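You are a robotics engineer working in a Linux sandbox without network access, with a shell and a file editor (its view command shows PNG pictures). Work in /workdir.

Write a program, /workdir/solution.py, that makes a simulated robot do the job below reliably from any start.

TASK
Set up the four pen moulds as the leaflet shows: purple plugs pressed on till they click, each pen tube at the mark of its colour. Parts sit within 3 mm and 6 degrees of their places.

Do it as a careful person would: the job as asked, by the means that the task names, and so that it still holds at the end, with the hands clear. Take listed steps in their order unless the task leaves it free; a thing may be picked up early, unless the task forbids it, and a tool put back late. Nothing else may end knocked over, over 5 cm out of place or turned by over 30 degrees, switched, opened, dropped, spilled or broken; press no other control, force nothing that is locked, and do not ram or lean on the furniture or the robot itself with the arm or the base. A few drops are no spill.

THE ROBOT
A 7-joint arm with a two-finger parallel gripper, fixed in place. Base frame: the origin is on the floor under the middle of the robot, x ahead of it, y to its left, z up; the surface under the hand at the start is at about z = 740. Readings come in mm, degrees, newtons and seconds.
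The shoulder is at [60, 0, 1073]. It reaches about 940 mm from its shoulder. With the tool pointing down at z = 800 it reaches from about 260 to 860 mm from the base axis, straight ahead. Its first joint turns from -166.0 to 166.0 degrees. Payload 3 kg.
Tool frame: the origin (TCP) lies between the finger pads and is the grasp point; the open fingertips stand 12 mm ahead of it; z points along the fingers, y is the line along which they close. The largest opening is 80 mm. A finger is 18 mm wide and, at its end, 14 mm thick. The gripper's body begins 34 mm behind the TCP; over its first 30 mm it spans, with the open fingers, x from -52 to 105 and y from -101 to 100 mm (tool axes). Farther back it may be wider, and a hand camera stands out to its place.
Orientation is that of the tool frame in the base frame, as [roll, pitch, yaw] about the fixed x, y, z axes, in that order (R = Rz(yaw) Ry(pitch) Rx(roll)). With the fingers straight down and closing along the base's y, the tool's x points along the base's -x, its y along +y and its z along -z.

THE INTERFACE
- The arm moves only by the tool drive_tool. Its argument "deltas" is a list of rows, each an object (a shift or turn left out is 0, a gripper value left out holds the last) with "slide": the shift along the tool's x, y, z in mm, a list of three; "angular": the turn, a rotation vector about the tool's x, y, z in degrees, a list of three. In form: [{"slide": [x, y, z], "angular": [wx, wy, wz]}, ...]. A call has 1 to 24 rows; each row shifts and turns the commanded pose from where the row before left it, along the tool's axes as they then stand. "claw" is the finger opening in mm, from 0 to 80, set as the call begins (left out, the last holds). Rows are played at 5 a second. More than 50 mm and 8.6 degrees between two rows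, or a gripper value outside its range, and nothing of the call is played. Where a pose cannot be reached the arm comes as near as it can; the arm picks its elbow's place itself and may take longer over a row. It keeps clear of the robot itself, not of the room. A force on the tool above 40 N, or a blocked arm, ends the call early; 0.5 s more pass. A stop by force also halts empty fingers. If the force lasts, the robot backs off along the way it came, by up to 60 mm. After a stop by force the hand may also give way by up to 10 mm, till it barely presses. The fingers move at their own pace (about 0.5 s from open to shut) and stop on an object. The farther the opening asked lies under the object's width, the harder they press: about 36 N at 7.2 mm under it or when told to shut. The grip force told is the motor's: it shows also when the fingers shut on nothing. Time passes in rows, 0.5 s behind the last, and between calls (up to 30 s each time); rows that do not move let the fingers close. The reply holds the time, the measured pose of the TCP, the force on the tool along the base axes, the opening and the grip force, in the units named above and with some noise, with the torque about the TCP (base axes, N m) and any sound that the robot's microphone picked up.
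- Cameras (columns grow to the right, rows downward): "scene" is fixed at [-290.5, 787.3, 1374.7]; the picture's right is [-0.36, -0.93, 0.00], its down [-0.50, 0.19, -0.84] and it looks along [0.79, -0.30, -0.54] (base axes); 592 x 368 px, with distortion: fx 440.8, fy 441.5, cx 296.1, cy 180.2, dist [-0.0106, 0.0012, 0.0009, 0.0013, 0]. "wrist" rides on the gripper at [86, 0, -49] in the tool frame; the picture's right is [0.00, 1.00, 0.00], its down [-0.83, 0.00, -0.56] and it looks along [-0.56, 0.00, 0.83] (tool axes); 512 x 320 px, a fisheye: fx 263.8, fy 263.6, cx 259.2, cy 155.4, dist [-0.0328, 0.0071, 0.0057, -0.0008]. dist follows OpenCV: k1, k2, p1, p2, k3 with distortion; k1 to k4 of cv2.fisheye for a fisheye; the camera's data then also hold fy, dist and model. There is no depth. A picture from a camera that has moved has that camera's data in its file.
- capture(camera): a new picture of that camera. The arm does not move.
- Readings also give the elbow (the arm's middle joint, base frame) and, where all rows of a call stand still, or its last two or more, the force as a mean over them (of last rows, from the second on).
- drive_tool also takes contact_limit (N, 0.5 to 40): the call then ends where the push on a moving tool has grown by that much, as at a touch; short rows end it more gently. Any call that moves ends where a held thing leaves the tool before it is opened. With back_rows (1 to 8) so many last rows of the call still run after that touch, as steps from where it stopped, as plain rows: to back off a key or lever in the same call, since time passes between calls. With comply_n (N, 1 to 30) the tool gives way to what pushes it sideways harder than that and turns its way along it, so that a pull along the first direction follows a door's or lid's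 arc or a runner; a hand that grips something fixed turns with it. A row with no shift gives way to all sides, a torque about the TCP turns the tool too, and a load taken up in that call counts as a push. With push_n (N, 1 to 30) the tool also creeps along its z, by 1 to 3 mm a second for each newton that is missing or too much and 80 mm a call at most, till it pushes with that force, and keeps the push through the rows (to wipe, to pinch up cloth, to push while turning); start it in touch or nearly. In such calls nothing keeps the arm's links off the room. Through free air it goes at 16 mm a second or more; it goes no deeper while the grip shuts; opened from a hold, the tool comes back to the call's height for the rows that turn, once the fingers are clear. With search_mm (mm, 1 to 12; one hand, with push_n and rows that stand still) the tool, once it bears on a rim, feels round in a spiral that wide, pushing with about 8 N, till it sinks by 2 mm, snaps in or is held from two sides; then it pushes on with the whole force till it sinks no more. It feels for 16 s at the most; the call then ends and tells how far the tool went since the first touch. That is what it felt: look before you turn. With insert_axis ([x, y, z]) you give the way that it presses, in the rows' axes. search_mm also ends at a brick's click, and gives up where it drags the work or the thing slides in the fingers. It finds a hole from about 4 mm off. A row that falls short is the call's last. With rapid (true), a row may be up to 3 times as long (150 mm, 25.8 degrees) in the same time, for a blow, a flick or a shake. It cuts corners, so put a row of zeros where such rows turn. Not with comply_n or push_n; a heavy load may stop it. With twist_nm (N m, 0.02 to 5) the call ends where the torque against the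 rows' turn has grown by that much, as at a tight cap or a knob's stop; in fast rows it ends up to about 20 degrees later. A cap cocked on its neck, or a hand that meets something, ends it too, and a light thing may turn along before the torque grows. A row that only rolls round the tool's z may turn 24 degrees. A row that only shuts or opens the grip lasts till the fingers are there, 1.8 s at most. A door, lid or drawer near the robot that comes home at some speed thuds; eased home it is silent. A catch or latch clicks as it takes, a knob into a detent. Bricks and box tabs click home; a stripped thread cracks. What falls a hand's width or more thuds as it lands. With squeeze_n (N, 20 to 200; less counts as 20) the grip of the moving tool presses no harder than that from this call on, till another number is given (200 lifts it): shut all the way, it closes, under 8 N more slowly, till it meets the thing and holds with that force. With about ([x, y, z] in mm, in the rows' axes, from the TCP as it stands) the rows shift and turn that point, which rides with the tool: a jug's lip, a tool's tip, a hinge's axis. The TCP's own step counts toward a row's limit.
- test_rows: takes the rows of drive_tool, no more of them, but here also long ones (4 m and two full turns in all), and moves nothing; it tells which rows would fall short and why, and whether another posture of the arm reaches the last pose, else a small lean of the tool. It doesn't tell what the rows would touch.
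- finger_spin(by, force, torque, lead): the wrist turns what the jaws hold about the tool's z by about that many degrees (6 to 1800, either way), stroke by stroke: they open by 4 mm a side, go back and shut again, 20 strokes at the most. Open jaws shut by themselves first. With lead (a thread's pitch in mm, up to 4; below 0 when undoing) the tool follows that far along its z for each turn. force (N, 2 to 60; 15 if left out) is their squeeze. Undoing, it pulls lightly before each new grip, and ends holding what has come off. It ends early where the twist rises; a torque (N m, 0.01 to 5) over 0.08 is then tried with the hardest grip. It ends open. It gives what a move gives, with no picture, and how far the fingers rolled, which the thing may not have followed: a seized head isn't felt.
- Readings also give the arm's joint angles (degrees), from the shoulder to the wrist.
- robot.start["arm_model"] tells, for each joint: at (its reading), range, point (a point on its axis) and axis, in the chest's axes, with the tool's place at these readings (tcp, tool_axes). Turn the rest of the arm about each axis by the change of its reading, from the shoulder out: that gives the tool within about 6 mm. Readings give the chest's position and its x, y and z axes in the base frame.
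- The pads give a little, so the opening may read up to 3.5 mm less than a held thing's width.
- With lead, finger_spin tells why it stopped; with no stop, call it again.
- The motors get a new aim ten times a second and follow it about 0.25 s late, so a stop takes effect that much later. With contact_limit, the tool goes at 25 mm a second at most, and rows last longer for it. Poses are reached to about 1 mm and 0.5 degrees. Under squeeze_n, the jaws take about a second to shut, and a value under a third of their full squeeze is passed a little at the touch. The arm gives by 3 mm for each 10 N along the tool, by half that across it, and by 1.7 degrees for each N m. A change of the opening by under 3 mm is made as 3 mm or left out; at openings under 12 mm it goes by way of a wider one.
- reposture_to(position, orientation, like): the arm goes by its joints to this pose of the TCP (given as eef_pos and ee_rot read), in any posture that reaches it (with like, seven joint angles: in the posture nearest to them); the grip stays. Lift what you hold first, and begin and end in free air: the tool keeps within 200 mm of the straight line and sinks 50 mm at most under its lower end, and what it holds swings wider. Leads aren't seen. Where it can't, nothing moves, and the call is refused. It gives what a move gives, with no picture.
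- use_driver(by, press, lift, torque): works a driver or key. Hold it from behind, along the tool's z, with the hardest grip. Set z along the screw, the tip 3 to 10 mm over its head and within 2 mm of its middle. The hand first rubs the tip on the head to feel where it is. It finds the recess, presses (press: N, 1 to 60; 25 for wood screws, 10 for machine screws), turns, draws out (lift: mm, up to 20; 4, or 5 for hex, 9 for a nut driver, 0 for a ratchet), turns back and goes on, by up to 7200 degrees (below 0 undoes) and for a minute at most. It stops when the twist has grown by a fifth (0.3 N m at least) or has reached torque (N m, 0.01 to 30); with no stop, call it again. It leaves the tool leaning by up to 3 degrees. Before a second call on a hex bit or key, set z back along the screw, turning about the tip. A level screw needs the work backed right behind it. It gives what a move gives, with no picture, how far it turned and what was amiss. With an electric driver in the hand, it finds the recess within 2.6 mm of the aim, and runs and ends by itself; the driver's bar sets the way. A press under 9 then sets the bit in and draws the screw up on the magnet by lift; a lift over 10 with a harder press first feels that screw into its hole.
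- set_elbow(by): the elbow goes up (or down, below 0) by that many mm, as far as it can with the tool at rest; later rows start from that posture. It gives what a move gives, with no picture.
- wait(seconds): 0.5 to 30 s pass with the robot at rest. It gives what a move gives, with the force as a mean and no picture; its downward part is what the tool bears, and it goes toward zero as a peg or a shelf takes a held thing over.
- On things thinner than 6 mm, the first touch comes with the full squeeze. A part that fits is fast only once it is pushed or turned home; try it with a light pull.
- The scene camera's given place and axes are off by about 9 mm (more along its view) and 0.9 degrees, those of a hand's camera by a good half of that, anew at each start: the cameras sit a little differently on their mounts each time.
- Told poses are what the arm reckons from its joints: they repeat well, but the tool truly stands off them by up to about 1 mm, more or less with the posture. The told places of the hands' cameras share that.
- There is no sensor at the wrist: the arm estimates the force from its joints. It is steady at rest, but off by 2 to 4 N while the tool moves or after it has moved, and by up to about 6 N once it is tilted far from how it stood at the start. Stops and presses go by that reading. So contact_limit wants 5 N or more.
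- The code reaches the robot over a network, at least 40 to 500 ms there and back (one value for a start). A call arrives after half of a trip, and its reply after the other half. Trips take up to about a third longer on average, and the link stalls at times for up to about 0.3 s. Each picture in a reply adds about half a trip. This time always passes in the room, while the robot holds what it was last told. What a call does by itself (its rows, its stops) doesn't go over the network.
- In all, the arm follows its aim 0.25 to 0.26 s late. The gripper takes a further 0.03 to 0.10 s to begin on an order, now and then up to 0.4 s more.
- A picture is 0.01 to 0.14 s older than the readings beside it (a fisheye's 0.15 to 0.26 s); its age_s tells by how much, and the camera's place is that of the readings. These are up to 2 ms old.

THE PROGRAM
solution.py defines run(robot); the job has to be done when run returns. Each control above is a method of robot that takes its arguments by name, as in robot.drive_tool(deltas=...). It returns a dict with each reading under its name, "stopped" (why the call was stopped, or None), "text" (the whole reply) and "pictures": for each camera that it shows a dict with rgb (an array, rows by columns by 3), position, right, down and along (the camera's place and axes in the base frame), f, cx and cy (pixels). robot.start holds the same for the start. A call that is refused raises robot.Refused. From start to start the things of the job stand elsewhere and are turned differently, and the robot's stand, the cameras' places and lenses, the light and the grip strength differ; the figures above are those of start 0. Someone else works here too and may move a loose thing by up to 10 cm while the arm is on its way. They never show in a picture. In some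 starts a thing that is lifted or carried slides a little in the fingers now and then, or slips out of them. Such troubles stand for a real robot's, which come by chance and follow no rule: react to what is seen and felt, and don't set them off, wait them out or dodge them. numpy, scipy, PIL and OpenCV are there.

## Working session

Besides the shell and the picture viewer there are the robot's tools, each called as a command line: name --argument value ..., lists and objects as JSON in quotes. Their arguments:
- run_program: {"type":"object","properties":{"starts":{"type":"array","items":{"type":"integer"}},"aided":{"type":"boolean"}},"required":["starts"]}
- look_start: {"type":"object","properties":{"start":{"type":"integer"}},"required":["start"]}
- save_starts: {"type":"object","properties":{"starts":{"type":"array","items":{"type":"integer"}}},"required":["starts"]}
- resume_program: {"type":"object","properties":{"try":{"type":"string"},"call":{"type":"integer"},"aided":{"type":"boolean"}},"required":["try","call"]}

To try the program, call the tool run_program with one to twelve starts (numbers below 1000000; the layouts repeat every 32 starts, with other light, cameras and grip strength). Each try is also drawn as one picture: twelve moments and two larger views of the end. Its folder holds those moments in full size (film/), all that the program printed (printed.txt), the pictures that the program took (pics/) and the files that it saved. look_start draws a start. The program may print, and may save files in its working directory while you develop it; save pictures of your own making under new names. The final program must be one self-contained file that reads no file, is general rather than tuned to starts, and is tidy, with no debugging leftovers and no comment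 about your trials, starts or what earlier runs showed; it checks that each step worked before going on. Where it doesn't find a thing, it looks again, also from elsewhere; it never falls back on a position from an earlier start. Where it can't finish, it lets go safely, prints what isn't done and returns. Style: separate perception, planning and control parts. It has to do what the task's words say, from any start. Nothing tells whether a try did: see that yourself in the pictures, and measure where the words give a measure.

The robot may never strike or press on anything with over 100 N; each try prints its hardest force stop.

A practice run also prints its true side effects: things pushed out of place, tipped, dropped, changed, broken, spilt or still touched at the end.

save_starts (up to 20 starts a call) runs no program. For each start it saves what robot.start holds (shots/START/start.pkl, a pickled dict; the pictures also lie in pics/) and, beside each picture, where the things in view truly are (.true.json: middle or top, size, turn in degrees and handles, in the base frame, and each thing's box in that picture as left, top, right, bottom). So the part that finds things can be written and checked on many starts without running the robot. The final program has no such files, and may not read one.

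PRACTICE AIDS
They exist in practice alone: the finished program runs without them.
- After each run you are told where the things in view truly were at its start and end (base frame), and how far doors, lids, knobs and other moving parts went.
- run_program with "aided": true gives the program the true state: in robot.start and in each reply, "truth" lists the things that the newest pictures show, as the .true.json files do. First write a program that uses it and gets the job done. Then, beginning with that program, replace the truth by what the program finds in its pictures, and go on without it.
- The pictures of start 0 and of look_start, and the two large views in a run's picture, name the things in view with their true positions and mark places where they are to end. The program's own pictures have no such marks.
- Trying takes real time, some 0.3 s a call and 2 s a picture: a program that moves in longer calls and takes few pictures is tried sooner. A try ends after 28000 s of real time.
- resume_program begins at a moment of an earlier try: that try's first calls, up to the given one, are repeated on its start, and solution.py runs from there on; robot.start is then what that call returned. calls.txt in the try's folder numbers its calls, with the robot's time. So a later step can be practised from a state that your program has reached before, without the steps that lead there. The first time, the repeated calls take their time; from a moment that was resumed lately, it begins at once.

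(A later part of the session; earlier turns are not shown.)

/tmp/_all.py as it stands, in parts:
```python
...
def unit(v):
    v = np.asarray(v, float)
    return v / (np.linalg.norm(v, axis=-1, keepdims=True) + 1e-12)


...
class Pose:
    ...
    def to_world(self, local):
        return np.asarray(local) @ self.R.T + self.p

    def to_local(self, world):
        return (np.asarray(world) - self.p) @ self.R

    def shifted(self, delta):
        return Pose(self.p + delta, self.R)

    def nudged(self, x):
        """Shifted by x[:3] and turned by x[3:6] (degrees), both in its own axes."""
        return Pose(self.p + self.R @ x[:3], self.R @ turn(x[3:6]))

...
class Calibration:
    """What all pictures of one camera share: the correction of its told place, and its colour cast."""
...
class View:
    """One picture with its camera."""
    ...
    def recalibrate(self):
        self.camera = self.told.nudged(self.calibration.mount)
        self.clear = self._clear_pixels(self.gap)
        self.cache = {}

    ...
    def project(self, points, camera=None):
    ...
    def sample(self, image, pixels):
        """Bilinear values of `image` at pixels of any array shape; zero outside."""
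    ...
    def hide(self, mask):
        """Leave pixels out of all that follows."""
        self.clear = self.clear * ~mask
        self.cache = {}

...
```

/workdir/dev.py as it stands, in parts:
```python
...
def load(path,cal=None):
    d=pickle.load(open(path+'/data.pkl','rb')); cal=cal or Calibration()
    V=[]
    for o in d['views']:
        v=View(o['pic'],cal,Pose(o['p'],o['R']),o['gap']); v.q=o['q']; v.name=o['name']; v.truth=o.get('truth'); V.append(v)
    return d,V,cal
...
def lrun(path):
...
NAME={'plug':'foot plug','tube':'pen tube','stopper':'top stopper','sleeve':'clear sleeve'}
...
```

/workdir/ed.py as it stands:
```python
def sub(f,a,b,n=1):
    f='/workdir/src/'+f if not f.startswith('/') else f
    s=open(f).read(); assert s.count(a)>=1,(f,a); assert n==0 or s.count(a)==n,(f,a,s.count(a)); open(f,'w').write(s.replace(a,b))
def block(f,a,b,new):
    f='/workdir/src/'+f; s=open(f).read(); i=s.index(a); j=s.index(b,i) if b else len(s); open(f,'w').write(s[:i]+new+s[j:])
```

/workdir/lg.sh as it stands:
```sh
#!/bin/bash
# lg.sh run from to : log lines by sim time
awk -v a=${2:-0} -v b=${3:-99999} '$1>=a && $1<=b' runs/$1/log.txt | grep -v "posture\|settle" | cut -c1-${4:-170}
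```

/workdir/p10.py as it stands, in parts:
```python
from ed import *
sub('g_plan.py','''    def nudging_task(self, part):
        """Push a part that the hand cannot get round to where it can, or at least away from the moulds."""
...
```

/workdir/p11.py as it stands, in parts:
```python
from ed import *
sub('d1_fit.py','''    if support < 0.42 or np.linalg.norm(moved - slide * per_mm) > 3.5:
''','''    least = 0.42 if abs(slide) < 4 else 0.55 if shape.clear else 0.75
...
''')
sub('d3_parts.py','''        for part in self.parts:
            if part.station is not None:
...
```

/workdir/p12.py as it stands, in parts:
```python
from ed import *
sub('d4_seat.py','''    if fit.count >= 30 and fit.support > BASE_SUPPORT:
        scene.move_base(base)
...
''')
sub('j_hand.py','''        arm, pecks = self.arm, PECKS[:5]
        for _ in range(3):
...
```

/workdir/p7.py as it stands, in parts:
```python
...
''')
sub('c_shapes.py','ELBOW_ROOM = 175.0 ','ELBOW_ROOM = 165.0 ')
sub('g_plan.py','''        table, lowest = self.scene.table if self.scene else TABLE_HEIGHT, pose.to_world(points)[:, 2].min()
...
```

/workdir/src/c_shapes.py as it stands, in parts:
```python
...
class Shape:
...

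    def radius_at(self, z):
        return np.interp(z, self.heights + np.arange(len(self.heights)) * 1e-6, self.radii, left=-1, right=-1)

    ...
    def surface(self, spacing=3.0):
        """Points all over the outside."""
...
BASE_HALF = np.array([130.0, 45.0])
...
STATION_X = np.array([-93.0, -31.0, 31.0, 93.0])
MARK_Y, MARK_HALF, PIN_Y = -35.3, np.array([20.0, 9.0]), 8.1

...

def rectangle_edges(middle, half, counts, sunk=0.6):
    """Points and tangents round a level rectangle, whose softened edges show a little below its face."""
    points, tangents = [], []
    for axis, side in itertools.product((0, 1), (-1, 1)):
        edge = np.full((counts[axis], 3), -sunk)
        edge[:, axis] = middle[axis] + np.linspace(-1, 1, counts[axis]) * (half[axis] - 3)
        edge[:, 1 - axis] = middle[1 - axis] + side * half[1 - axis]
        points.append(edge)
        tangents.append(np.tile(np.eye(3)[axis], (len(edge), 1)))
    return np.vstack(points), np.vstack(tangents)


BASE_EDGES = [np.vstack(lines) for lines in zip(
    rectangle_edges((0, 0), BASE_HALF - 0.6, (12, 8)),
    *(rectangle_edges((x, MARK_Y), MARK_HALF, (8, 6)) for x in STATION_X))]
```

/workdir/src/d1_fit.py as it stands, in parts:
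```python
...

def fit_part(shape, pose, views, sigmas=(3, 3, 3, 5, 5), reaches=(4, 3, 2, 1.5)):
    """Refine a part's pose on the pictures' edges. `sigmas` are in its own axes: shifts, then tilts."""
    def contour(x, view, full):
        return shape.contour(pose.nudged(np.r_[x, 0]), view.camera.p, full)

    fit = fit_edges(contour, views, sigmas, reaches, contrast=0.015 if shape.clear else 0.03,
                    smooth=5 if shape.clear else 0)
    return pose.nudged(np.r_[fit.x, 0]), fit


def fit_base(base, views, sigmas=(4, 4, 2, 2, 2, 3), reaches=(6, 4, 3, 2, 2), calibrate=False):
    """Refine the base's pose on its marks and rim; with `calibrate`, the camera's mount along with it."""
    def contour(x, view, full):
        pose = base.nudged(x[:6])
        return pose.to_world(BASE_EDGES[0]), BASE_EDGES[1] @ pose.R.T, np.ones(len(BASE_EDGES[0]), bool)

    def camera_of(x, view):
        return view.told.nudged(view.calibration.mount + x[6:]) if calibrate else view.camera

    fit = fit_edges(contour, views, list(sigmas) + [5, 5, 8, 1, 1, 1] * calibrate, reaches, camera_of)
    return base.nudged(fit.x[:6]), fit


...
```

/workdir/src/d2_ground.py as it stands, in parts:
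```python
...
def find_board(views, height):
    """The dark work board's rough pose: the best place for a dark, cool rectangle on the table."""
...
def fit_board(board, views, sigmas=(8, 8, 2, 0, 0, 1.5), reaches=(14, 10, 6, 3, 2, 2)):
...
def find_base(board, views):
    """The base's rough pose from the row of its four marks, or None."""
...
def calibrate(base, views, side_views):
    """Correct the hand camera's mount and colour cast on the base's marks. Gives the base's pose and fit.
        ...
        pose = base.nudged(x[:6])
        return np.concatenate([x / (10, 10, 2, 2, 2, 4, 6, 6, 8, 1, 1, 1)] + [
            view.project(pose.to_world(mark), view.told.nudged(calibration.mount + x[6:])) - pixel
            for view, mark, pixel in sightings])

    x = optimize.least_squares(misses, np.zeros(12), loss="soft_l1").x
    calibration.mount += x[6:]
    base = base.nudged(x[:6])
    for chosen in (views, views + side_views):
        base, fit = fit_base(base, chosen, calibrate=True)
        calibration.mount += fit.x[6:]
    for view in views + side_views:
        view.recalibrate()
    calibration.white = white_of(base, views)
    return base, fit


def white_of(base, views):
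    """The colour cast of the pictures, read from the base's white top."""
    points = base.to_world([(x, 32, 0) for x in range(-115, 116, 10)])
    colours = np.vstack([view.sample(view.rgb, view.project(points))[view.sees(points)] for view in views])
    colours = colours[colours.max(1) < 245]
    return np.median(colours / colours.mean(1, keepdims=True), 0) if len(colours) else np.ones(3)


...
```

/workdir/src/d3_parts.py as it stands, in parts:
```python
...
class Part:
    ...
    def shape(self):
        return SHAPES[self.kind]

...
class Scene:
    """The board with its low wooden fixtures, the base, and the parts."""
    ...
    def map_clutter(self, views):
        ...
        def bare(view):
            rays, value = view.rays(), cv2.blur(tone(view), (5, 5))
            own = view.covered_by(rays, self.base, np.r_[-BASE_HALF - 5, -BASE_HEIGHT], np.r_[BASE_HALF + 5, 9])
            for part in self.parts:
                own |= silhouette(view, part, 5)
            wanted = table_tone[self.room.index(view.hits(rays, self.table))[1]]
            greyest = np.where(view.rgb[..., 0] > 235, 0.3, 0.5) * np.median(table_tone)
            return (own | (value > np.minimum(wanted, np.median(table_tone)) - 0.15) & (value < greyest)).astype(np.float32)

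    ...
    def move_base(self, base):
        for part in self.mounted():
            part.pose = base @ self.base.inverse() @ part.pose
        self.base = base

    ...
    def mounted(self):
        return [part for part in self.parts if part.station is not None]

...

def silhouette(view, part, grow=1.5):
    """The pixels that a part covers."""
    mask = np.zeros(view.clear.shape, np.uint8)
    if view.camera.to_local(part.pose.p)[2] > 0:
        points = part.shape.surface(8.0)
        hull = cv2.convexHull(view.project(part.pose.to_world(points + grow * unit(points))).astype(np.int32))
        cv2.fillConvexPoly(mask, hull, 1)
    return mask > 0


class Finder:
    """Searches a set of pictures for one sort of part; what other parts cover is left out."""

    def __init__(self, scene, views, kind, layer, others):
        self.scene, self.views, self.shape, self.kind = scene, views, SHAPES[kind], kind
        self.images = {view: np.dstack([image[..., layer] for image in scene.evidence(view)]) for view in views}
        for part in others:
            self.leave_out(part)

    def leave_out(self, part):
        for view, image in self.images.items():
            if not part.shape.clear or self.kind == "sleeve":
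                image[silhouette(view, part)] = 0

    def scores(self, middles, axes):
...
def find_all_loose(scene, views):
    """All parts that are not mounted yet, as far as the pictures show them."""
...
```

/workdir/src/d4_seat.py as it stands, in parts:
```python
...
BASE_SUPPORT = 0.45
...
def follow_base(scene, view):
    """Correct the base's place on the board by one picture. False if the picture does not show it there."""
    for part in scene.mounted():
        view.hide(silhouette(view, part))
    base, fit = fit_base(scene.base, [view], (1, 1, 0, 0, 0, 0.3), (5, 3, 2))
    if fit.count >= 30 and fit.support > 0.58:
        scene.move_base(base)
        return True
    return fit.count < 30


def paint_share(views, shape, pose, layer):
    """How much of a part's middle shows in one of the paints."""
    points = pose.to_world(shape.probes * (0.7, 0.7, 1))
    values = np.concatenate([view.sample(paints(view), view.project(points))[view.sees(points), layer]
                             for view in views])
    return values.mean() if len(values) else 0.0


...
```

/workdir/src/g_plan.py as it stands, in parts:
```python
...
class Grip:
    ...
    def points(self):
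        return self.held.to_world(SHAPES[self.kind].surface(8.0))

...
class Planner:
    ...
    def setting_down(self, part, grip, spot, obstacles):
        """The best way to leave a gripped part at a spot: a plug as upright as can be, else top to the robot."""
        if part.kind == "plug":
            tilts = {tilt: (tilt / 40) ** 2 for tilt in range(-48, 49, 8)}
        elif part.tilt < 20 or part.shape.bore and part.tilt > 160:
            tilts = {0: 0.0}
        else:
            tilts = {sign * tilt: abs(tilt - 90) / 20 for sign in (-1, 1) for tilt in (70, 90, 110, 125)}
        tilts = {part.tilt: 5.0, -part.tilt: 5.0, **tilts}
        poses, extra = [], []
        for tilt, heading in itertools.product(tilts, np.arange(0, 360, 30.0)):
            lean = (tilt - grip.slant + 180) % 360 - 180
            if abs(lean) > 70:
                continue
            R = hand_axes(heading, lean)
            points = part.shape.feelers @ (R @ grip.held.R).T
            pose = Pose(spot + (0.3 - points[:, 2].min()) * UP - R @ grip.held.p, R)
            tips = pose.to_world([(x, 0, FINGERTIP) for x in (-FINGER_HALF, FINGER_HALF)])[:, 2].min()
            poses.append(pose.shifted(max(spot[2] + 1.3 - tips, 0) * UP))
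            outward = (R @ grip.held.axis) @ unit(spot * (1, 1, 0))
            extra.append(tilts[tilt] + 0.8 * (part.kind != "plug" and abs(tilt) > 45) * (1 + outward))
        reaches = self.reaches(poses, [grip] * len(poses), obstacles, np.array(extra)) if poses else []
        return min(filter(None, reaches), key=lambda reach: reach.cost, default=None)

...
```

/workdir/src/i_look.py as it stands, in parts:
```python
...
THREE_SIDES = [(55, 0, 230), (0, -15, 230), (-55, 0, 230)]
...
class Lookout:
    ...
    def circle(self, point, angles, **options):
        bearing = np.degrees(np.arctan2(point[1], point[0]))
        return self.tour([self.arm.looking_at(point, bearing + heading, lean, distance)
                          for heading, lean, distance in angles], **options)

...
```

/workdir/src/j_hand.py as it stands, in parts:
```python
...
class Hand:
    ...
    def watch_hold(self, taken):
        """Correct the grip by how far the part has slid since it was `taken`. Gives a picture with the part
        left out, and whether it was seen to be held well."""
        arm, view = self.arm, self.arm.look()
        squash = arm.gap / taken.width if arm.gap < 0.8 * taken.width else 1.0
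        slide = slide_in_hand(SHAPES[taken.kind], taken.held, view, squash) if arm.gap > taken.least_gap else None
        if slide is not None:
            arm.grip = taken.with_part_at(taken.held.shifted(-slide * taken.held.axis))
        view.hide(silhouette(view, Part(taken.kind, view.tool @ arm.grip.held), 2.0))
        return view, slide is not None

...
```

```bash
cd /workdir && grep -n "MARK_Y\|MARK_HALF\|PIN_Y\|BASE_SUPPORT\|fit_base(\|rectangle_edges" src/*.py | cut -c1-170; cat > p13.py <<'EOF'
from ed import *
sub('c_shapes.py','MARK_Y, MARK_HALF, PIN_Y = -35.3, np.array([20.0, 9.0]), 8.1','MARK_Y, MARK_HALF, PIN_Y = -33.4, np.array([19.8, 7.0]), 8.0')
sub('c_shapes.py','def rectangle_edges(middle, half, counts, sunk=0.6):','def rectangle_edges(middle, half, counts, sunk):')
sub('c_shapes.py','''    rectangle_edges((0, 0), BASE_HALF - 0.6, (12, 8)),
    *(rectangle_edges((x, MARK_Y), MARK_HALF, (8, 6)) for x in STATION_X))]''','''    rectangle_edges((0, 0), BASE_HALF - 0.45, (20, 8), 1.2),
    *(rectangle_edges((x, MARK_Y), MARK_HALF, (8, 4), 0.4) for x in STATION_X))]''')
sub('d1_fit.py','''def fit_base(base, views, sigmas=(4, 4, 2, 2, 2, 3), reaches=(6, 4, 3, 2, 2), calibrate=False):
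    """Refine the base's pose on its marks and rim; with `calibrate`, the camera's mount along with it."""
    def contour(x, view, full):
        pose = base.nudged(x[:6])
        return pose.to_world(BASE_EDGES[0]), BASE_EDGES[1] @ pose.R.T, np.ones(len(BASE_EDGES[0]), bool)
''','''def fit_base(base, views, sigmas=(4, 4, 2, 2, 2, 3), reaches=(6, 4, 3, 2, 2), parts=(), calibrate=False):
    """Refine the base's pose on its marks and rim, where `parts` do not hide them; with `calibrate`, the
    camera's mount along with it."""
    seen = {view: view.sample(silhouette(view, parts, 3.0).astype(np.float32),
                              view.project(base.to_world(BASE_EDGES[0]))) < 0.5 for view in views}

    def contour(x, view, full):
        pose = base.nudged(x[:6])
        return pose.to_world(BASE_EDGES[0]), BASE_EDGES[1] @ pose.R.T, seen[view]
''')
block('d3_parts.py','def silhouette(','class Finder:','')
sub('d1_fit.py','def fit_part(','''def silhouette(view, parts, grow=1.5):
    """The pixels that the parts cover."""
    mask = np.zeros(view.clear.shape, np.uint8)
    for part in parts:
        if view.camera.to_local(part.pose.p)[2] > 0:
            points = part.shape.feelers
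            hull = cv2.convexHull(view.project(part.pose.to_world(points + grow * unit(points))).astype(np.int32))
            cv2.fillConvexPoly(mask, hull, 1)
    return mask > 0


def fit_part(''')
sub('d1_fit.py','points = part.shape.feelers\n','points = part.shape.skin\n')
sub('c_shapes.py','''
    def radius_at(self, z):''','''        self.skin = self.surface(8.0)

    def radius_at(self, z):''')
sub('g_plan.py','SHAPES[self.kind].surface(8.0)','SHAPES[self.kind].skin')
sub('d3_parts.py','''            for part in self.parts:
                own |= silhouette(view, part, 5)
''','''            own |= silhouette(view, self.parts, 5)
''')
sub('d3_parts.py','''        for part in others:
            self.leave_out(part)

    def leave_out(self, part):
        for view, image in self.images.items():
            if not part.shape.clear or self.kind == "sleeve":
                image[silhouette(view, part)] = 0
''','''        for view, image in self.images.items():
            image[silhouette(view, [part for part in others if self.shape.clear or not part.shape.clear])] = 0
''')
sub('j_hand.py','silhouette(view, Part(taken.kind, view.tool @ arm.grip.held), 2.0)','silhouette(view, [Part(taken.kind, view.tool @ arm.grip.held)], 2.0)')
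sub('d4_seat.py','''    for part in scene.mounted():
        view.hide(silhouette(view, part))
    base, fit = fit_base(scene.base, [view], (1, 1, 0, 0, 0, 0.3), (5, 3, 2))
''','''    base, fit = fit_base(scene.base, [view], (1, 1, 0, 0, 0, 0.3), (5, 3, 2), scene.parts)
''')
EOF
python3 p13.py && cat > t61.py <<'EOF'
import os; os.environ['OMP_NUM_THREADS']='1'; os.environ['OPENBLAS_NUM_THREADS']='1'
from dev import *
cv2.setNumThreads(1); rng=np.random.default_rng(0)
S=[];M=[]
for r in sorted(glob.glob('runs/02[45]_*'))[::2]+['runs/025_start54']:
    d,view,scene=lrun(r); n=min(j for j,o in enumerate(d['views']) if o['name']!='tour'); ref=scene(n).base
    for i,o in enumerate(d['views']):
        if o['name']=='watch_hold':
            v=view(i); sc=scene(i); v.hide(silhouette(v,[Part(v.grip.kind,v.tool@v.grip.held)],2.0))
            if r.endswith('54'): sc.move_base(ref)
            parts=[p for p in sc.parts if np.linalg.norm(p.pose.p-sc.base.p)<200]
            b1,f1=fit_base(sc.base,[v],(1,1,0,0,0,.3),(5,3,2),parts)
            sc.move_base(b1.nudged(np.r_[rng.uniform(-2,2),rng.choice([-4.3,4.3]),0,0,0,0]))
            b2,f2=fit_base(sc.base,[v],(1,1,0,0,0,.3),(5,3,2),parts)
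            S.append((f1.support,f1.count,np.abs(f1.x).max(),f2.support,np.linalg.norm(b2.p-b1.p)))
            if f1.count>=30 and f1.support<.75: print(r,i,v.grip.kind,np.array(S[-1]))
        elif i>n+3 and all(d['views'][j]['name']=='tour' for j in (i,i-1,i-2)) and d['views'][i-3]['name']!='tour':
            V=[view(j) for j in (i,i-1,i-2)]; sc=scene(i)
            if r.endswith('54'): sc.move_base(ref)
            if np.linalg.norm(np.cross(V[0].camera.axis,sc.base.p-V[0].camera.p))>130: continue
            b1,f1=fit_base(sc.base,V,(2,2,1,1,1,1),(5,3,2,2),sc.parts)
            sc.move_base(b1.nudged(np.r_[rng.uniform(-2,2),rng.choice([-4.3,4.3]),0,0,0,0]))
            b2,f2=fit_base(sc.base,V,(2,2,1,1,1,1),(5,3,2,2),sc.parts)
            M.append((f1.support,f1.count,np.abs(f1.x).max(),f2.support,np.linalg.norm(b2.p-b1.p)))
for A in (np.array(S),np.array(M)):
    A=A[A[:,1]>=30]; print(len(A)); print(np.percentile(A,[0,1,5,25,50,75,95,99],axis=0)); bad=A[A[:,4]>1.5]; print('stuck',len(bad),np.percentile(bad[:,3],[50,90,99,100]) if len(bad) else '')
EOF
python3 t61.py
```

```text
src/c_shapes.py:86:MARK_Y, MARK_HALF, PIN_Y = -35.3, np.array([20.0, 9.0]), 8.1
src/c_shapes.py:103:def rectangle_edges(middle, half, counts, sunk=0.6):
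src/c_shapes.py:116:    rectangle_edges((0, 0), BASE_HALF - 0.6, (12, 8)),
src/c_shapes.py:117:    *(rectangle_edges((x, MARK_Y), MARK_HALF, (8, 6)) for x in STATION_X))]
src/d1_fit.py:17:def fit_base(base, views, sigmas=(4, 4, 2, 2, 2, 3), reaches=(6, 4, 3, 2, 2), calibrate=False):
src/d2_ground.py:78:    points, tangents = rectangle_edges((0, 0), BOARD_HALF - 0.4, (12, 40), 0.9)
src/d2_ground.py:97:        shifts = np.c_[STATION_X, np.full(4, MARK_Y)] @ R[:2, :2].T / grid.cell
src/d2_ground.py:112:    calibration, marks = views[0].calibration, np.c_[STATION_X, np.full(4, MARK_Y), np.zeros(4)]
src/d2_ground.py:119:        off[np.abs(np.log(stats[:, 4] / (3.2 * MARK_HALF.prod() * scale ** 2))) > 0.8] = np.inf
src/d2_ground.py:133:        base, fit = fit_base(base, chosen, calibrate=True)
src/d3_parts.py:122:        return self.base.nudged(np.array([STATION_X[station], PIN_Y, 0, 0, 0, 0]))
src/d3_parts.py:158:        marks = view.covered_by(rays, self.base, (-BASE_HALF[0], MARK_Y - MARK_HALF[1] - 2, -1),
src/d3_parts.py:159:                                (BASE_HALF[0], MARK_Y + MARK_HALF[1] + 2, 1))
src/d4_seat.py:7:BASE_SUPPORT = 0.45
src/d4_seat.py:23:    base, fit = fit_base(scene.base, [view], (1, 1, 0, 0, 0, 0.3), (5, 3, 2))
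src/g_plan.py:356:        from_moulds = np.hypot(max(abs(x) - BASE_HALF[0], 0), y - PIN_Y)
src/i_look.py:67:        if fit.support < BASE_SUPPORT:
src/i_look.py:95:        base, fit = fit_base(scene.base, views, (2, 2, 1, 1, 1, 1), (5, 3, 2, 2))
src/i_look.py:96:        if fit.support < BASE_SUPPORT:
src/i_look.py:100:                base, fit = fit_base(base, self.circle(base.p, THREE_SIDES), (6, 6, 3, 3, 3, 3), (12, 8, 5, 3, 2, 2))
src/i_look.py:101:        if fit.support < BASE_SUPPORT:
runs/024_start39 78 tube [ 0.73 46.    1.21  0.16  4.4 ]
398
[[  0.73  32.     0.01   0.16   0.05]
 [  0.81  39.     0.05   0.31   0.07]
 [  0.86  53.     0.09   0.36   0.1 ]
 [  0.95  72.     0.18   0.44   2.87]
 [  0.99  93.5    0.27   0.52   3.93]
 [  0.99 118.     0.42   0.62   4.17]
 [  0.99 138.     0.7    0.99   4.56]
 [  1.   146.09   1.21   1.     4.98]]
stuck 299 [0.48 0.57 0.62 0.65]
74
[[  0.89 299.     0.09   0.49   0.01]
 [  0.92 301.19   0.1    0.5    0.01]
 [  0.93 322.     0.15   0.51   0.01]
 [  0.95 358.5    0.33   0.57   0.02]
 [  0.97 399.5    0.49   0.94   0.05]
 [  0.99 425.25   0.63   0.98   4.25]
 [  0.99 454.     1.15   0.99   5.06]
 [  1.   455.     1.44   1.     5.33]]
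stuck 25 [0.54 0.58 0.6  0.6 ]
```

```bash
cd /workdir && cat > p14.py <<'EOF'
from ed import *
sub('d4_seat.py','BASE_SUPPORT = 0.45\n','BASE_SUPPORT = 0.72\n')
sub('d4_seat.py','fit.support > 0.58','fit.support > BASE_SUPPORT')
sub('d4_seat.py','def paint_share(','''def refit_base(scene, base, views, slack=1.0):
    """The best of several fits, since the base's rim and its marks run close together."""
    fits = [fit_base(base.shifted(aside * base.R[:, 1]), views, slack * np.array([2, 2, 1, 1, 1, 1]),
                     (5 * slack, 3 * slack, 3, 2, 2), scene.parts) for aside in (0, -4, 4)]
    return max(fits, key=lambda item: item[1].support)


def paint_share(''')
sub('i_look.py','''        base, fit = fit_base(scene.base, views, (2, 2, 1, 1, 1, 1), (5, 3, 2, 2))
''','''        base, fit = refit_base(scene, scene.base, views)
''')
sub('i_look.py','''                base, fit = fit_base(base, self.circle(base.p, THREE_SIDES), (6, 6, 3, 3, 3, 3), (12, 8, 5, 3, 2, 2))
''','''                scene.move_base(base)
                base, fit = refit_base(scene, base, self.circle(base.p, THREE_SIDES), 2.5)
''')
sub('d2_ground.py','3.2 * MARK_HALF.prod()','4 * MARK_HALF.prod()')
sub('d2_ground.py','''    for chosen in (views, views + side_views):
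        base, fit = fit_base(base, chosen, calibrate=True)
        calibration.mount += fit.x[6:]
    for view in views + side_views:
        view.recalibrate()
    calibration.white = white_of(base, views)
    return base, fit
''','''    for chosen in (views, views + side_views):
        base, fit = fit_base(base, chosen, reaches=(4, 3, 2, 2), calibrate=True)
        calibration.mount += fit.x[6:]
    for view in views + side_views:
        view.recalibrate()
    calibration.white = white_of(base, views)
    return base, fit
''')
sub('d3_parts.py','''(-BASE_HALF[0], MARK_Y - MARK_HALF[1] - 2, -1),
                                (BASE_HALF[0], MARK_Y + MARK_HALF[1] + 2, 1))''','''(-BASE_HALF[0], -BASE_HALF[1], -1),
                                (BASE_HALF[0], MARK_Y + MARK_HALF[1] + 2, 1))''')
EOF
python3 p14.py && cat > t62.py <<'EOF'
import os; os.environ['OMP_NUM_THREADS']='1'; os.environ['OPENBLAS_NUM_THREADS']='1'
from dev import *
cv2.setNumThreads(1)
E=[]
for r in sorted(glob.glob('runs/02[345]_*'))[int(sys.argv[1])::2]:
    d=pickle.load(open(r+'/data.pkl','rb')); V=d['views']; cal=Calibration()
    n=min(j for j,o in enumerate(V) if o['scene']); s=V[n]['scene']
    views=[View(o['pic'],cal,Pose(o['p'],o['R']),o['gap']) for o in V[:n]]
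    sw,cl=views[:-8],views[-8:]; board=find_board(sw,752.); base,fit=calibrate(find_base(board,sw),cl,sw)
    sc=Scene(fit_board(board,sw)[0],base,sw); P=find_all_loose(sc,sw); sc.parts=P
    T=[t for o in V[:n] for t in o['truth'] or []]; tb=[t for t in T if 'base' in t['name']][0]
    e=np.array([p.pose.p-min((t['centre'] for t in T if t['name']==NAME[p.kind]),key=lambda c:np.linalg.norm(c-p.pose.p)) for p in P if p.kind!='plug']); e=e[np.linalg.norm(e,axis=1)<10]
    print(r[5:],'%.2f %.2f'%(fit.support,refit_base(sc,base,sw)[1].support),len(P),'min %.2f'%min(p.score for p in P),'dmount',cal.mount-d['cal'][0],'base',base.p-tb['centre']-7*base.axis,'parts',e.mean(0),flush=True)
EOF
(python3 t62.py 0 > /tmp/o0 2>&1 &  python3 t62.py 1 > /tmp/o1 2>&1; wait); cat /tmp/o0 /tmp/o1 | cut -c1-170
```

```text
023_start10 0.99 0.99 16 min 0.52 dmount [-0.    0.19 -0.07  0.05 -0.    0.  ] base [-0.5  -0.34 -0.48] parts [-0.58 -0.44 -0.75]
023_start21 0.99 0.99 16 min 0.65 dmount [-0.06  0.11 -0.24  0.02  0.01  0.02] base [-0.11  0.06  0.67] parts [-0.37  0.23  0.5 ]
023_start23 0.97 0.97 16 min 0.66 dmount [-0.07  0.05  0.06  0.02  0.02 -0.02] base [-0.1   0.2   0.48] parts [0.33 0.2  0.44]
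023_start26 0.98 0.97 16 min 0.67 dmount [-0.14  0.07 -0.03  0.02  0.04 -0.01] base [-0.07 -0.5   0.15] parts [-0.07 -0.56  0.04]
023_start28 0.94 0.94 16 min 0.73 dmount [ 0.48  0.18  0.15  0.04 -0.11 -0.  ] base [-0.56 -0.48 -0.57] parts [-0.78  0.06 -0.74]
023_start31 0.99 1.00 16 min 0.71 dmount [-0.05 -0.03 -0.03  0.    0.    0.01] base [-0.18 -0.75  0.33] parts [-0.23 -0.6   0.5 ]
024_start32 0.95 0.96 16 min 0.56 dmount [-0.23 -0.24  0.05 -0.04  0.07 -0.02] base [ 0.85  0.85 -0.75] parts [ 0.55  0.17 -0.42]
024_start34 0.95 0.94 16 min 0.61 dmount [ 0.22  0.24  0.31  0.06 -0.06  0.03] base [0.22 0.02 0.55] parts [0.64 0.15 0.45]
024_start36 0.94 0.96 16 min 0.53 dmount [-0.02 -0.04  0.15  0.01  0.03 -0.02] base [ 1.05  0.56 -0.89] parts [ 1.31 -0.    0.12]
024_start38 0.95 0.92 16 min 0.61 dmount [-0.3  -0.01  0.47  0.01  0.07 -0.05] base [-0.55  0.88  0.07] parts [-0.93  0.76  0.33]
024_start40 0.99 0.99 16 min 0.61 dmount [-0.05  0.25 -0.22  0.05  0.    0.02] base [-0.07  0.64  0.64] parts [0.02 0.31 0.61]
024_start44 0.96 0.95 16 min 0.59 dmount [-0.22  0.11  0.13  0.03  0.06 -0.  ] base [ 0.27 -0.66 -0.77] parts [-0.07 -0.81 -0.55]
025_start43 0.96 0.96 16 min 0.68 dmount [-0.17 -0.05  0.13  0.02  0.05  0.02] base [0.14 0.06 0.91] parts [-0.23 -0.39  0.38]
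025_start46 0.96 0.95 16 min 0.61 dmount [ 0.44  0.32  0.43  0.08 -0.09  0.01] base [-0.45 -0.39 -0.68] parts [-0.29 -0.2  -0.4 ]
025_start48 0.94 0.91 16 min 0.59 dmount [-0.23  0.3  -0.02  0.06  0.05 -0.  ] base [-0.42 -0.72 -0.63] parts [-0.26 -0.66 -0.32]
025_start50 0.94 0.95 16 min 0.60 dmount [ 0.22 -0.05  0.47  0.04 -0.03  0.02] base [-0.34  0.23 -0.15] parts [-0.52  0.31 -0.36]
025_start52 0.93 0.92 16 min 0.65 dmount [ 0.38  0.26  0.05  0.04 -0.09  0.05] base [-0.32  0.63  0.47] parts [-0.47  0.84  0.39]
025_start54 0.93 0.91 16 min 0.70 dmount [-0.32  0.32 -0.11  0.08  0.07 -0.02] base [-0.28  0.54 -0.32] parts [-0.6   0.81 -0.98]
023_start13 0.95 0.91 16 min 0.65 dmount [ 0.02 -0.14 -0.15 -0.03  0.01 -0.04] base [ 0.15 -0.75  0.17] parts [-0.48 -0.28  0.64]
023_start22 0.94 0.91 16 min 0.54 dmount [-0.43  0.09 -0.26  0.02  0.11  0.02] base [-0.69 -0.56  0.03] parts [-0.79 -0.15 -0.76]
023_start24 0.97 0.95 16 min 0.45 dmount [-0.02  0.03  0.04 -0.01  0.01  0.  ] base [-0.15 -0.52  0.43] parts [-0.35 -0.46  0.66]
023_start27 0.99 0.99 16 min 0.57 dmount [-0.    0.2   0.01  0.05 -0.   -0.01] base [-0.92  1.   -0.04] parts [-1.08  1.13 -0.11]
023_start29 0.97 0.98 16 min 0.68 dmount [-0.14  0.59 -0.03  0.13  0.03 -0.02] base [0.65 0.57 1.73] parts [0.38 1.04 1.02]
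024_start29 0.97 0.97 16 min 0.68 dmount [-0.14  0.69 -0.04  0.15  0.03 -0.02] base [0.78 0.44 1.48] parts [0.38 0.94 0.79]
024_start33 0.96 0.96 16 min 0.55 dmount [-0.2   0.04 -0.21 -0.02  0.05  0.  ] base [-1.65 -0.63  1.02] parts [-1.33 -0.3   0.43]
024_start35 0.97 0.96 16 min 0.66 dmount [ 0.03 -0.05  0.1  -0.03  0.    0.  ] base [-1.01  0.19 -0.23] parts [-0.9   0.09  0.06]
024_start37 0.99 0.99 16 min 0.63 dmount [-0.    0.39 -0.38  0.06 -0.01  0.01] base [0.56 0.19 0.69] parts [0.38 0.29 0.8 ]
024_start39 0.96 0.95 16 min 0.64 dmount [ 0.2   0.04  0.17  0.01 -0.05  0.02] base [ 0.01  0.65 -0.3 ] parts [ 0.05  0.53 -0.07]
024_start41 0.96 0.95 16 min 0.76 dmount [ 0.28  0.28  0.26  0.06 -0.06 -0.  ] base [ 0.28 -0.71  0.36] parts [-0.07 -0.24  0.5 ]
025_start42 0.99 0.99 16 min 0.42 dmount [-0.05  0.1  -0.2   0.01  0.01  0.  ] base [-0.09 -0.14  0.7 ] parts [ 0.09 -0.32  0.9 ]
025_start45 0.95 0.94 16 min 0.54 dmount [-0.1  -0.15  0.13 -0.01  0.02 -0.03] base [-0.58  0.27 -0.33] parts [-0.78  0.55  0.04]
025_start47 0.95 0.95 16 min 0.64 dmount [ 0.08  0.13  0.19  0.02 -0.02 -0.  ] base [ 0.55 -0.41  0.12] parts [0.14 0.01 0.1 ]
025_start49 0.96 0.94 16 min 0.69 dmount [-0.16  0.19  0.05  0.05  0.04  0.03] base [-1.1  -0.59 -0.23] parts [-1.1  -0.71 -0.15]
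025_start51 0.98 0.99 16 min 0.59 dmount [-0.02  0.39 -0.27  0.07 -0.   -0.  ] base [-0.64  0.06  0.36] parts [-0.67 -0.33  0.58]
025_start53 0.97 0.96 16 min 0.64 dmount [-0.04  0.04 -0.07  0.01  0.01  0.01] base [-0.5   0.17  0.33] parts [-0.75  0.37  0.1 ]
```

```bash
cd /workdir && ./lg.sh 025_start54 1538 1660 130 | grep -v "base v"; ./lg.sh 025_start54 1830 1915 130 | grep -v "base v"; cat runs/02[345]*/log.txt | grep "height v" | awk '{k=$5; if($7=="None") n[k]++; else if ($7>2) h[k]++; c[k]++} END{for(k in c) print k,c[k],n[k],h[k]}'; grep -c RESEAT runs/02[345]*/log.txt | grep -v ":0"
```

```text
 1538 c903 TASK sleeve tilt 0 at [  40. -384.] r852 -> 1 slant -15 lean 15/14 cost 0.0+0.1+0.0 open 39
 1550 c909    again v158 sleeve 1.28 [0.3 0.1 0. ] tilt 0 err [-0.3  1.2 -1.2] tilt 0
 1557 c912    feel [-0.7 -0.4 -0.6] F [ 0.4 -2.1  0.3] ang 0.2
 1559 c913    gap 28.4
 1568 c917    held v159 0.0 gap 28.4 sleeve true [-0.6 -0.2 -0.9] tilt 0/0 
 1572 c920    held v160 0.0 gap 28.4 sleeve true [-0.6 -1.3 -0.6] tilt 0/0 
 1574 c921    feel [-0.5 -1.   0. ] F [ 1.1 -1.1  0. ] ang 0.3
 1580 c924    feel [ 0.4 -0.5 69.1] F [ 0.5 -1.1 -0.1] ang 0.3
 1585 c928    push went 0.5 side [ 0.3 -0.1] F [-1.4 -0.2 13.4]
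 1589 c931    feel [-0.4  0.4 -0.1] F [ 1.4 -0.9 -0.6] ang 0.3
 1599 c934    feel [ 0.6 -0.2  9.3] F [ 1.6 -1.1  1. ] ang 0.3
 1603 c937    push went 0.2 side [ 0.5 -0.5] F [-2.6  0.8 12.4]
 1606 c940    feel [ 0.3  0.2 -0.2] F [0.5 0.5 0.6] ang 0.3
 1609 c942    feel [0.4 0.1 8.9] F [ 0.3 -2.   0.5] ang 0.3
 1613 c945    push went 0.1 side [ 0.4 -0.4] F [-2.7 -1.  11. ]
 1619 c950    height v161 sleeve 1 None 1
 1629 c956    height v163 sleeve 1 None 2
 1642 c965    height v166 sleeve 1 None 3
 1642 c965 RESEAT sleeve 0.0
 1654 c969    gap 28.4
 1658 c971 TASK sleeve tilt 89 at [-158. -328.] r669 -> 2 slant -45 lean 45/44 cost 0.0+0.4+0.6 open 39
 1830 c1057    held v180 0.0 gap 29.0 sleeve true [-0.7 -0.4 -1.1] tilt 1/0 
 1832 c1058    feel [-0.4  0.3 -0.2] F [ 1.4 -0.9 -1.1] ang 0.5
 1843 c1061    feel [-0.4  0.5  9.2] F [ 1.  -0.1  0.3] ang 0.4
 1847 c1064    push went 0.8 side [-0.1  0.1] F [-1.5  2.4 13.5]
 1851 c1067    feel [ 0.   0.2 -0.5] F [ 1.7 -1.7 -1.3] ang 0.5
 1854 c1069    feel [-0.2  0.3  9.1] F [ 1.5 -1.5 -0.2] ang 0.5
 1858 c1072    push went 0.8 side [-0.5 -0.3] F [-2.4  2.6 14.8]
 1861 c1075    feel [-0.3  0.9 -0.8] F [ 2.4 -1.5 -1.5] ang 0.5
 1864 c1077    feel [-0.7  0.5  8.9] F [ 2.  -1.2  0. ] ang 0.5
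 1868 c1080    push went 0.3 side [ 0.3 -0.1] F [-1.1  2.6 15.4]
 1875 c1085    height v181 sleeve 3 None 1
 1887 c1091    height v183 sleeve 3 None 2
 1900 c1100    height v186 sleeve 3 None 3
 1900 c1100 RESEAT sleeve 0.0
 1912 c1104    gap 29.2
stopper 326 58 
tube 295 14 1
plug 280  
sleeve 335 68 3
runs/025_start54/log.txt:19
```

```bash
cd /workdir; wc -l src/*.py
```

```text
   102 src/a_geometry.py
   188 src/b_view.py
   118 src/c_shapes.py
    80 src/d1_fit.py
   161 src/d2_ground.py
   398 src/d3_parts.py
    56 src/d4_seat.py
    76 src/e_kin.py
    91 src/f_room.py
   461 src/g_plan.py
   166 src/h_arm.py
   131 src/i_look.py
   194 src/j_hand.py
   109 src/k_job.py
  2331 total
```

```bash
cd /workdir; cat src/j_hand.py
```

```text
# ======================================================================================================
# Control: taking, mounting and setting down
# ======================================================================================================

# Where to try a part that meets a rim: along the hand's line of sight, where the eye is least sure, and across.
PECKS = [(0, 0), (-2, 0), (2, 0), (0, 2), (0, -2), (-4, 0), (4, 0), (-3, 3), (3, -3), (3, 3), (-3, -3)]
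PUSH = {"plug": 30.0, "tube": 11.0, "stopper": 11.0, "sleeve": 11.0}    # N
PAST_RIM = {"tube": 8.5, "stopper": 6.0, "sleeve": 40.0}                # this near its seat, a part stays on
ROCKING = 16.0      # how far a base that overhangs the board may give


class Hand:
    """Carries out the planner's tasks, checking each step by eye and by touch."""

    def __init__(self, arm, planner, lookout):
        self.arm, self.planner, self.lookout = arm, planner, lookout
        self.studied = {}       # a part that was looked at but not touched, with the pictures of it

    @property
    def scene(self):
        return self.planner.scene

    def take(self, task):
        """Grip the task's part and lift it. False if a close look shows that another plan is needed."""
        arm, part, pick, grip = self.arm, task.part, task.pick, task.grip
        views, self.studied = self.studied.get(part, []), {}
        self._go_above(part, pick, claw=float(pick.opening))
        views.append(arm.look())
        arm.lower(self.planner.just_above(part, pick.pose))
        views.append(arm.look())
        seen, score = find_again(self.scene, views, part, 20.0)
        if score < LEAST_SCORE / 2 or not shows(self.scene, views[-1], part, seen):
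            raise Trouble(f"the {part} is not where it was")
        part.pose, part.score = seen, score
        if part.shape.bore and seen.axis @ (pick.pose @ grip.held).axis < 0:
            seen = seen.nudged(np.array([0, 0, 0, 180, 0, 0]))
        planned = grip.tool_for(pick.pose, seen)
        goal = self.planner.with_room(part, planned, grip, pick.opening) if planned.near(pick.pose, 10, 12) else None
        if goal is None:
            self.studied = {part: views}
            return False
        arm.settle(self.planner.just_above(part, goal))
        arm.feel(goal, pace=3.0)
        if not arm.pose.near(goal, 3.0, 2.0):
            raise Trouble(f"the fingers do not get round the {part}")
        if not arm.close_on(grip.with_part_at(arm.pose.inverse() @ seen)):
            arm.open_to(pick.opening)
            raise Trouble(f"the fingers have missed the {part}")
        arm.rise()
        return True

    def watch_hold(self, taken):
        """Correct the grip by how far the part has slid since it was `taken`. Gives a picture with the part
        left out, and whether it was seen to be held well."""
        arm, view = self.arm, self.arm.look()
        squash = arm.gap / taken.width if arm.gap < 0.8 * taken.width else 1.0
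        slide = slide_in_hand(SHAPES[taken.kind], taken.held, view, squash) if arm.gap > taken.least_gap else None
        if slide is not None:
            arm.grip = taken.with_part_at(taken.held.shifted(-slide * taken.held.axis))
        view.hide(silhouette(view, [Part(taken.kind, view.tool @ arm.grip.held)], 2.0))
        return view, slide is not None

    def mount(self, part, station):
        """Put the held part on its seat and let go."""
        arm, pecks, base_checked = self.arm, PECKS[:5], False
        for _ in range(3):
            place = self._go_to_station(part, station, arm.grip)
            goal = self._line_up(part, station, place.pose, base_checked)
            base_checked = goal is None
            if goal is None:
                self.lookout.check_base(self.lookout.circle(self.scene.base.p, THREE_SIDES))
            elif self._insert(part.kind, goal, pecks):
                part.station, part.pose = station, self.scene.seat(part.kind, station)
                arm.open_to(place.opening)
                arm.rise()
                return
            elif pecks is PECKS:
                break
            else:
                pecks = PECKS
        raise Trouble(f"the {part} does not go on")

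    def reseat(self, part, height):
        """Take hold of a part on its mould, and put it on again if it stands high. False if none is there."""
        arm = self.arm
        grip = PRESSING_GRIP if part.kind == "plug" else make_grip(part.kind, 0, GRIP_DEPTHS[part.kind][1], 0.0)
        place = self._go_to_station(part, part.station, grip)
        arm.open_to(place.opening)
        arm.lower(place.pose.shifted(height * self.scene.base.axis))
        there = arm.close_on(grip)
        if there and height > SEATED:
            station, part.station = part.station, None
            self._insert(part.kind, place.pose, PECKS)
            part.station = station
        arm.open_to(place.opening)
        arm.rise()
        return there

    def _go_above(self, part, reach, **options):
        self.arm.travel(reach.above, reach.joints, **options)
        if not self.planner.arm_fits(reach.pose, self.arm.joints, part):
            self.planner.failures.append(reach.pose)
            raise Trouble("the forearm would touch a part")

    def _go_to_station(self, part, station, grip):
        place = self.planner.mounting(grip, station, self.planner.around_station(station, [part]))
        if place is None:
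            raise Trouble(f"the {part} cannot be mounted as it is held")
        self._go_above(part, place)
        return place

    def _line_up(self, part, station, goal, base_checked):
        """Come down till the held part is just over its place. Gives the tool's pose with the part seated,
        or None if the base has to be looked for."""
        arm, scene, taken, doubts = self.arm, self.scene, self.arm.grip, 0
        for step in range(5):
            view, held_well = self.watch_hold(taken)
            doubts = 0 if held_well else doubts + 1
            if doubts > 1 and part.moves < 3:
                raise Trouble(f"the {part} has swung round in the fingers")
            if not follow_base(scene, view) and not base_checked:
                return None
            seat = scene.seat(part.kind, station)
            last, goal = goal, arm.grip.tool_for(goal, seat.shifted(arm.grip.stops_short * seat.axis))
            if step and doubts != 1 and goal.near(last, 1.5, 1.5):
                return goal
            hover = ENTRY[part.kind] - arm.grip.stops_short + (35 if doubts == 1 else 10)
            arm.move(goal.shifted(hover * seat.axis), pace=10.0, contact_limit=TOUCH)
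        raise Trouble(f"the {part} does not keep still over its place")

    def _insert(self, kind, goal, pecks):
        """Lower the part to its seat, trying round about where it meets a rim. A plug has to click.
        True if the part is on."""
        arm, axis, sideways = self.arm, self.scene.base.axis, goal.R[:, 1]
        short = arm.grip.stops_short
        clear = ENTRY[kind] - short + 3.5
        for tries, (along, across) in enumerate(pecks):
            target = goal.shifted(along * np.cross(sideways, axis) + across * sideways)
            if arm.feel(target.shifted(clear * axis), pace=5.0):
                arm.settle(target.shifted(clear * axis))
            clicks, idle = arm.clicks, arm.force
            arm.feel(target.shifted(-0.5 * axis))
            left = (arm.pose.p - goal.p) @ axis
            if kind == "plug":
                arm.push(axis, left + ROCKING, PUSH[kind], idle)
            elif left > 2.5:
                arm.push(axis, left - 1.5, PUSH[kind], idle)
            left = (arm.pose.p - goal.p) @ axis
            arm.ease_off(axis)
            if arm.clicks > clicks if kind == "plug" else left < max((4.5 if tries < 2 else PAST_RIM[kind]) - short, 2):
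                return True
            clear = max(clear, left + 4) if kind == "plug" else left + 4
            arm.move(target.shifted(clear * axis), pace=5.0)
        return False

    def set_down(self, part, place=None):
        """Leave the held part at the planned place, or at any free one."""
        arm, planner = self.arm, self.planner
        for spot in [] if place else planner.free_spots(part)[:8]:
            place = place or planner.setting_down(part, arm.grip, spot, Obstacles(self.scene, spot, [part]))
        if place is None:
            raise Trouble(f"there is nowhere to leave the {part}")
        self._go_above(part, place)
        arm.move(place.pose.shifted(15 * UP), pace=10.0, contact_limit=TOUCH)
        if not arm.stopped:
            arm.feel(place.pose)
        arm.ease_off(UP)
        part.pose, part.moves = arm.pose @ arm.grip.held, part.moves + 1
        arm.open_to(place.opening)
        arm.rise()

    def nudge(self, task):
        """Put the nearly shut fingers down beside a part and push it along."""
        arm, start = self.arm, task.start
        self._go_above(task.part, start, claw=float(start.opening))
        arm.settle(self.planner.just_above(task.part, start.pose))
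        arm.feel(start.pose, pace=3.0)
        if not arm.pose.near(start.pose, 3.0, 2.0):
            raise Trouble(f"the fingers do not get down beside the {task.part}")
        way = unit(task.shift)
        arm.move(start.pose.shifted(task.shift + 4 * way), pace=4.0, contact_limit=1.5 * TOUCH)
        task.part.pose = task.part.pose.shifted(arm.pose.p - start.pose.p - 4 * way)
        arm.move(arm.aim.shifted(-3 * way), pace=3.0)
        arm.rise()

    def let_go(self):
        """Lower what is held till it touches whatever is below, and leave it there."""
        arm = self.arm
        lowest = arm.pose.to_world(arm.outline)[:, 2].min()
        arm.feel(arm.pose.shifted((self.scene.table - lowest) * UP), pace=5.0)
        arm.ease_off(UP)
        arm.open_to(arm.grip.width + 10)
```

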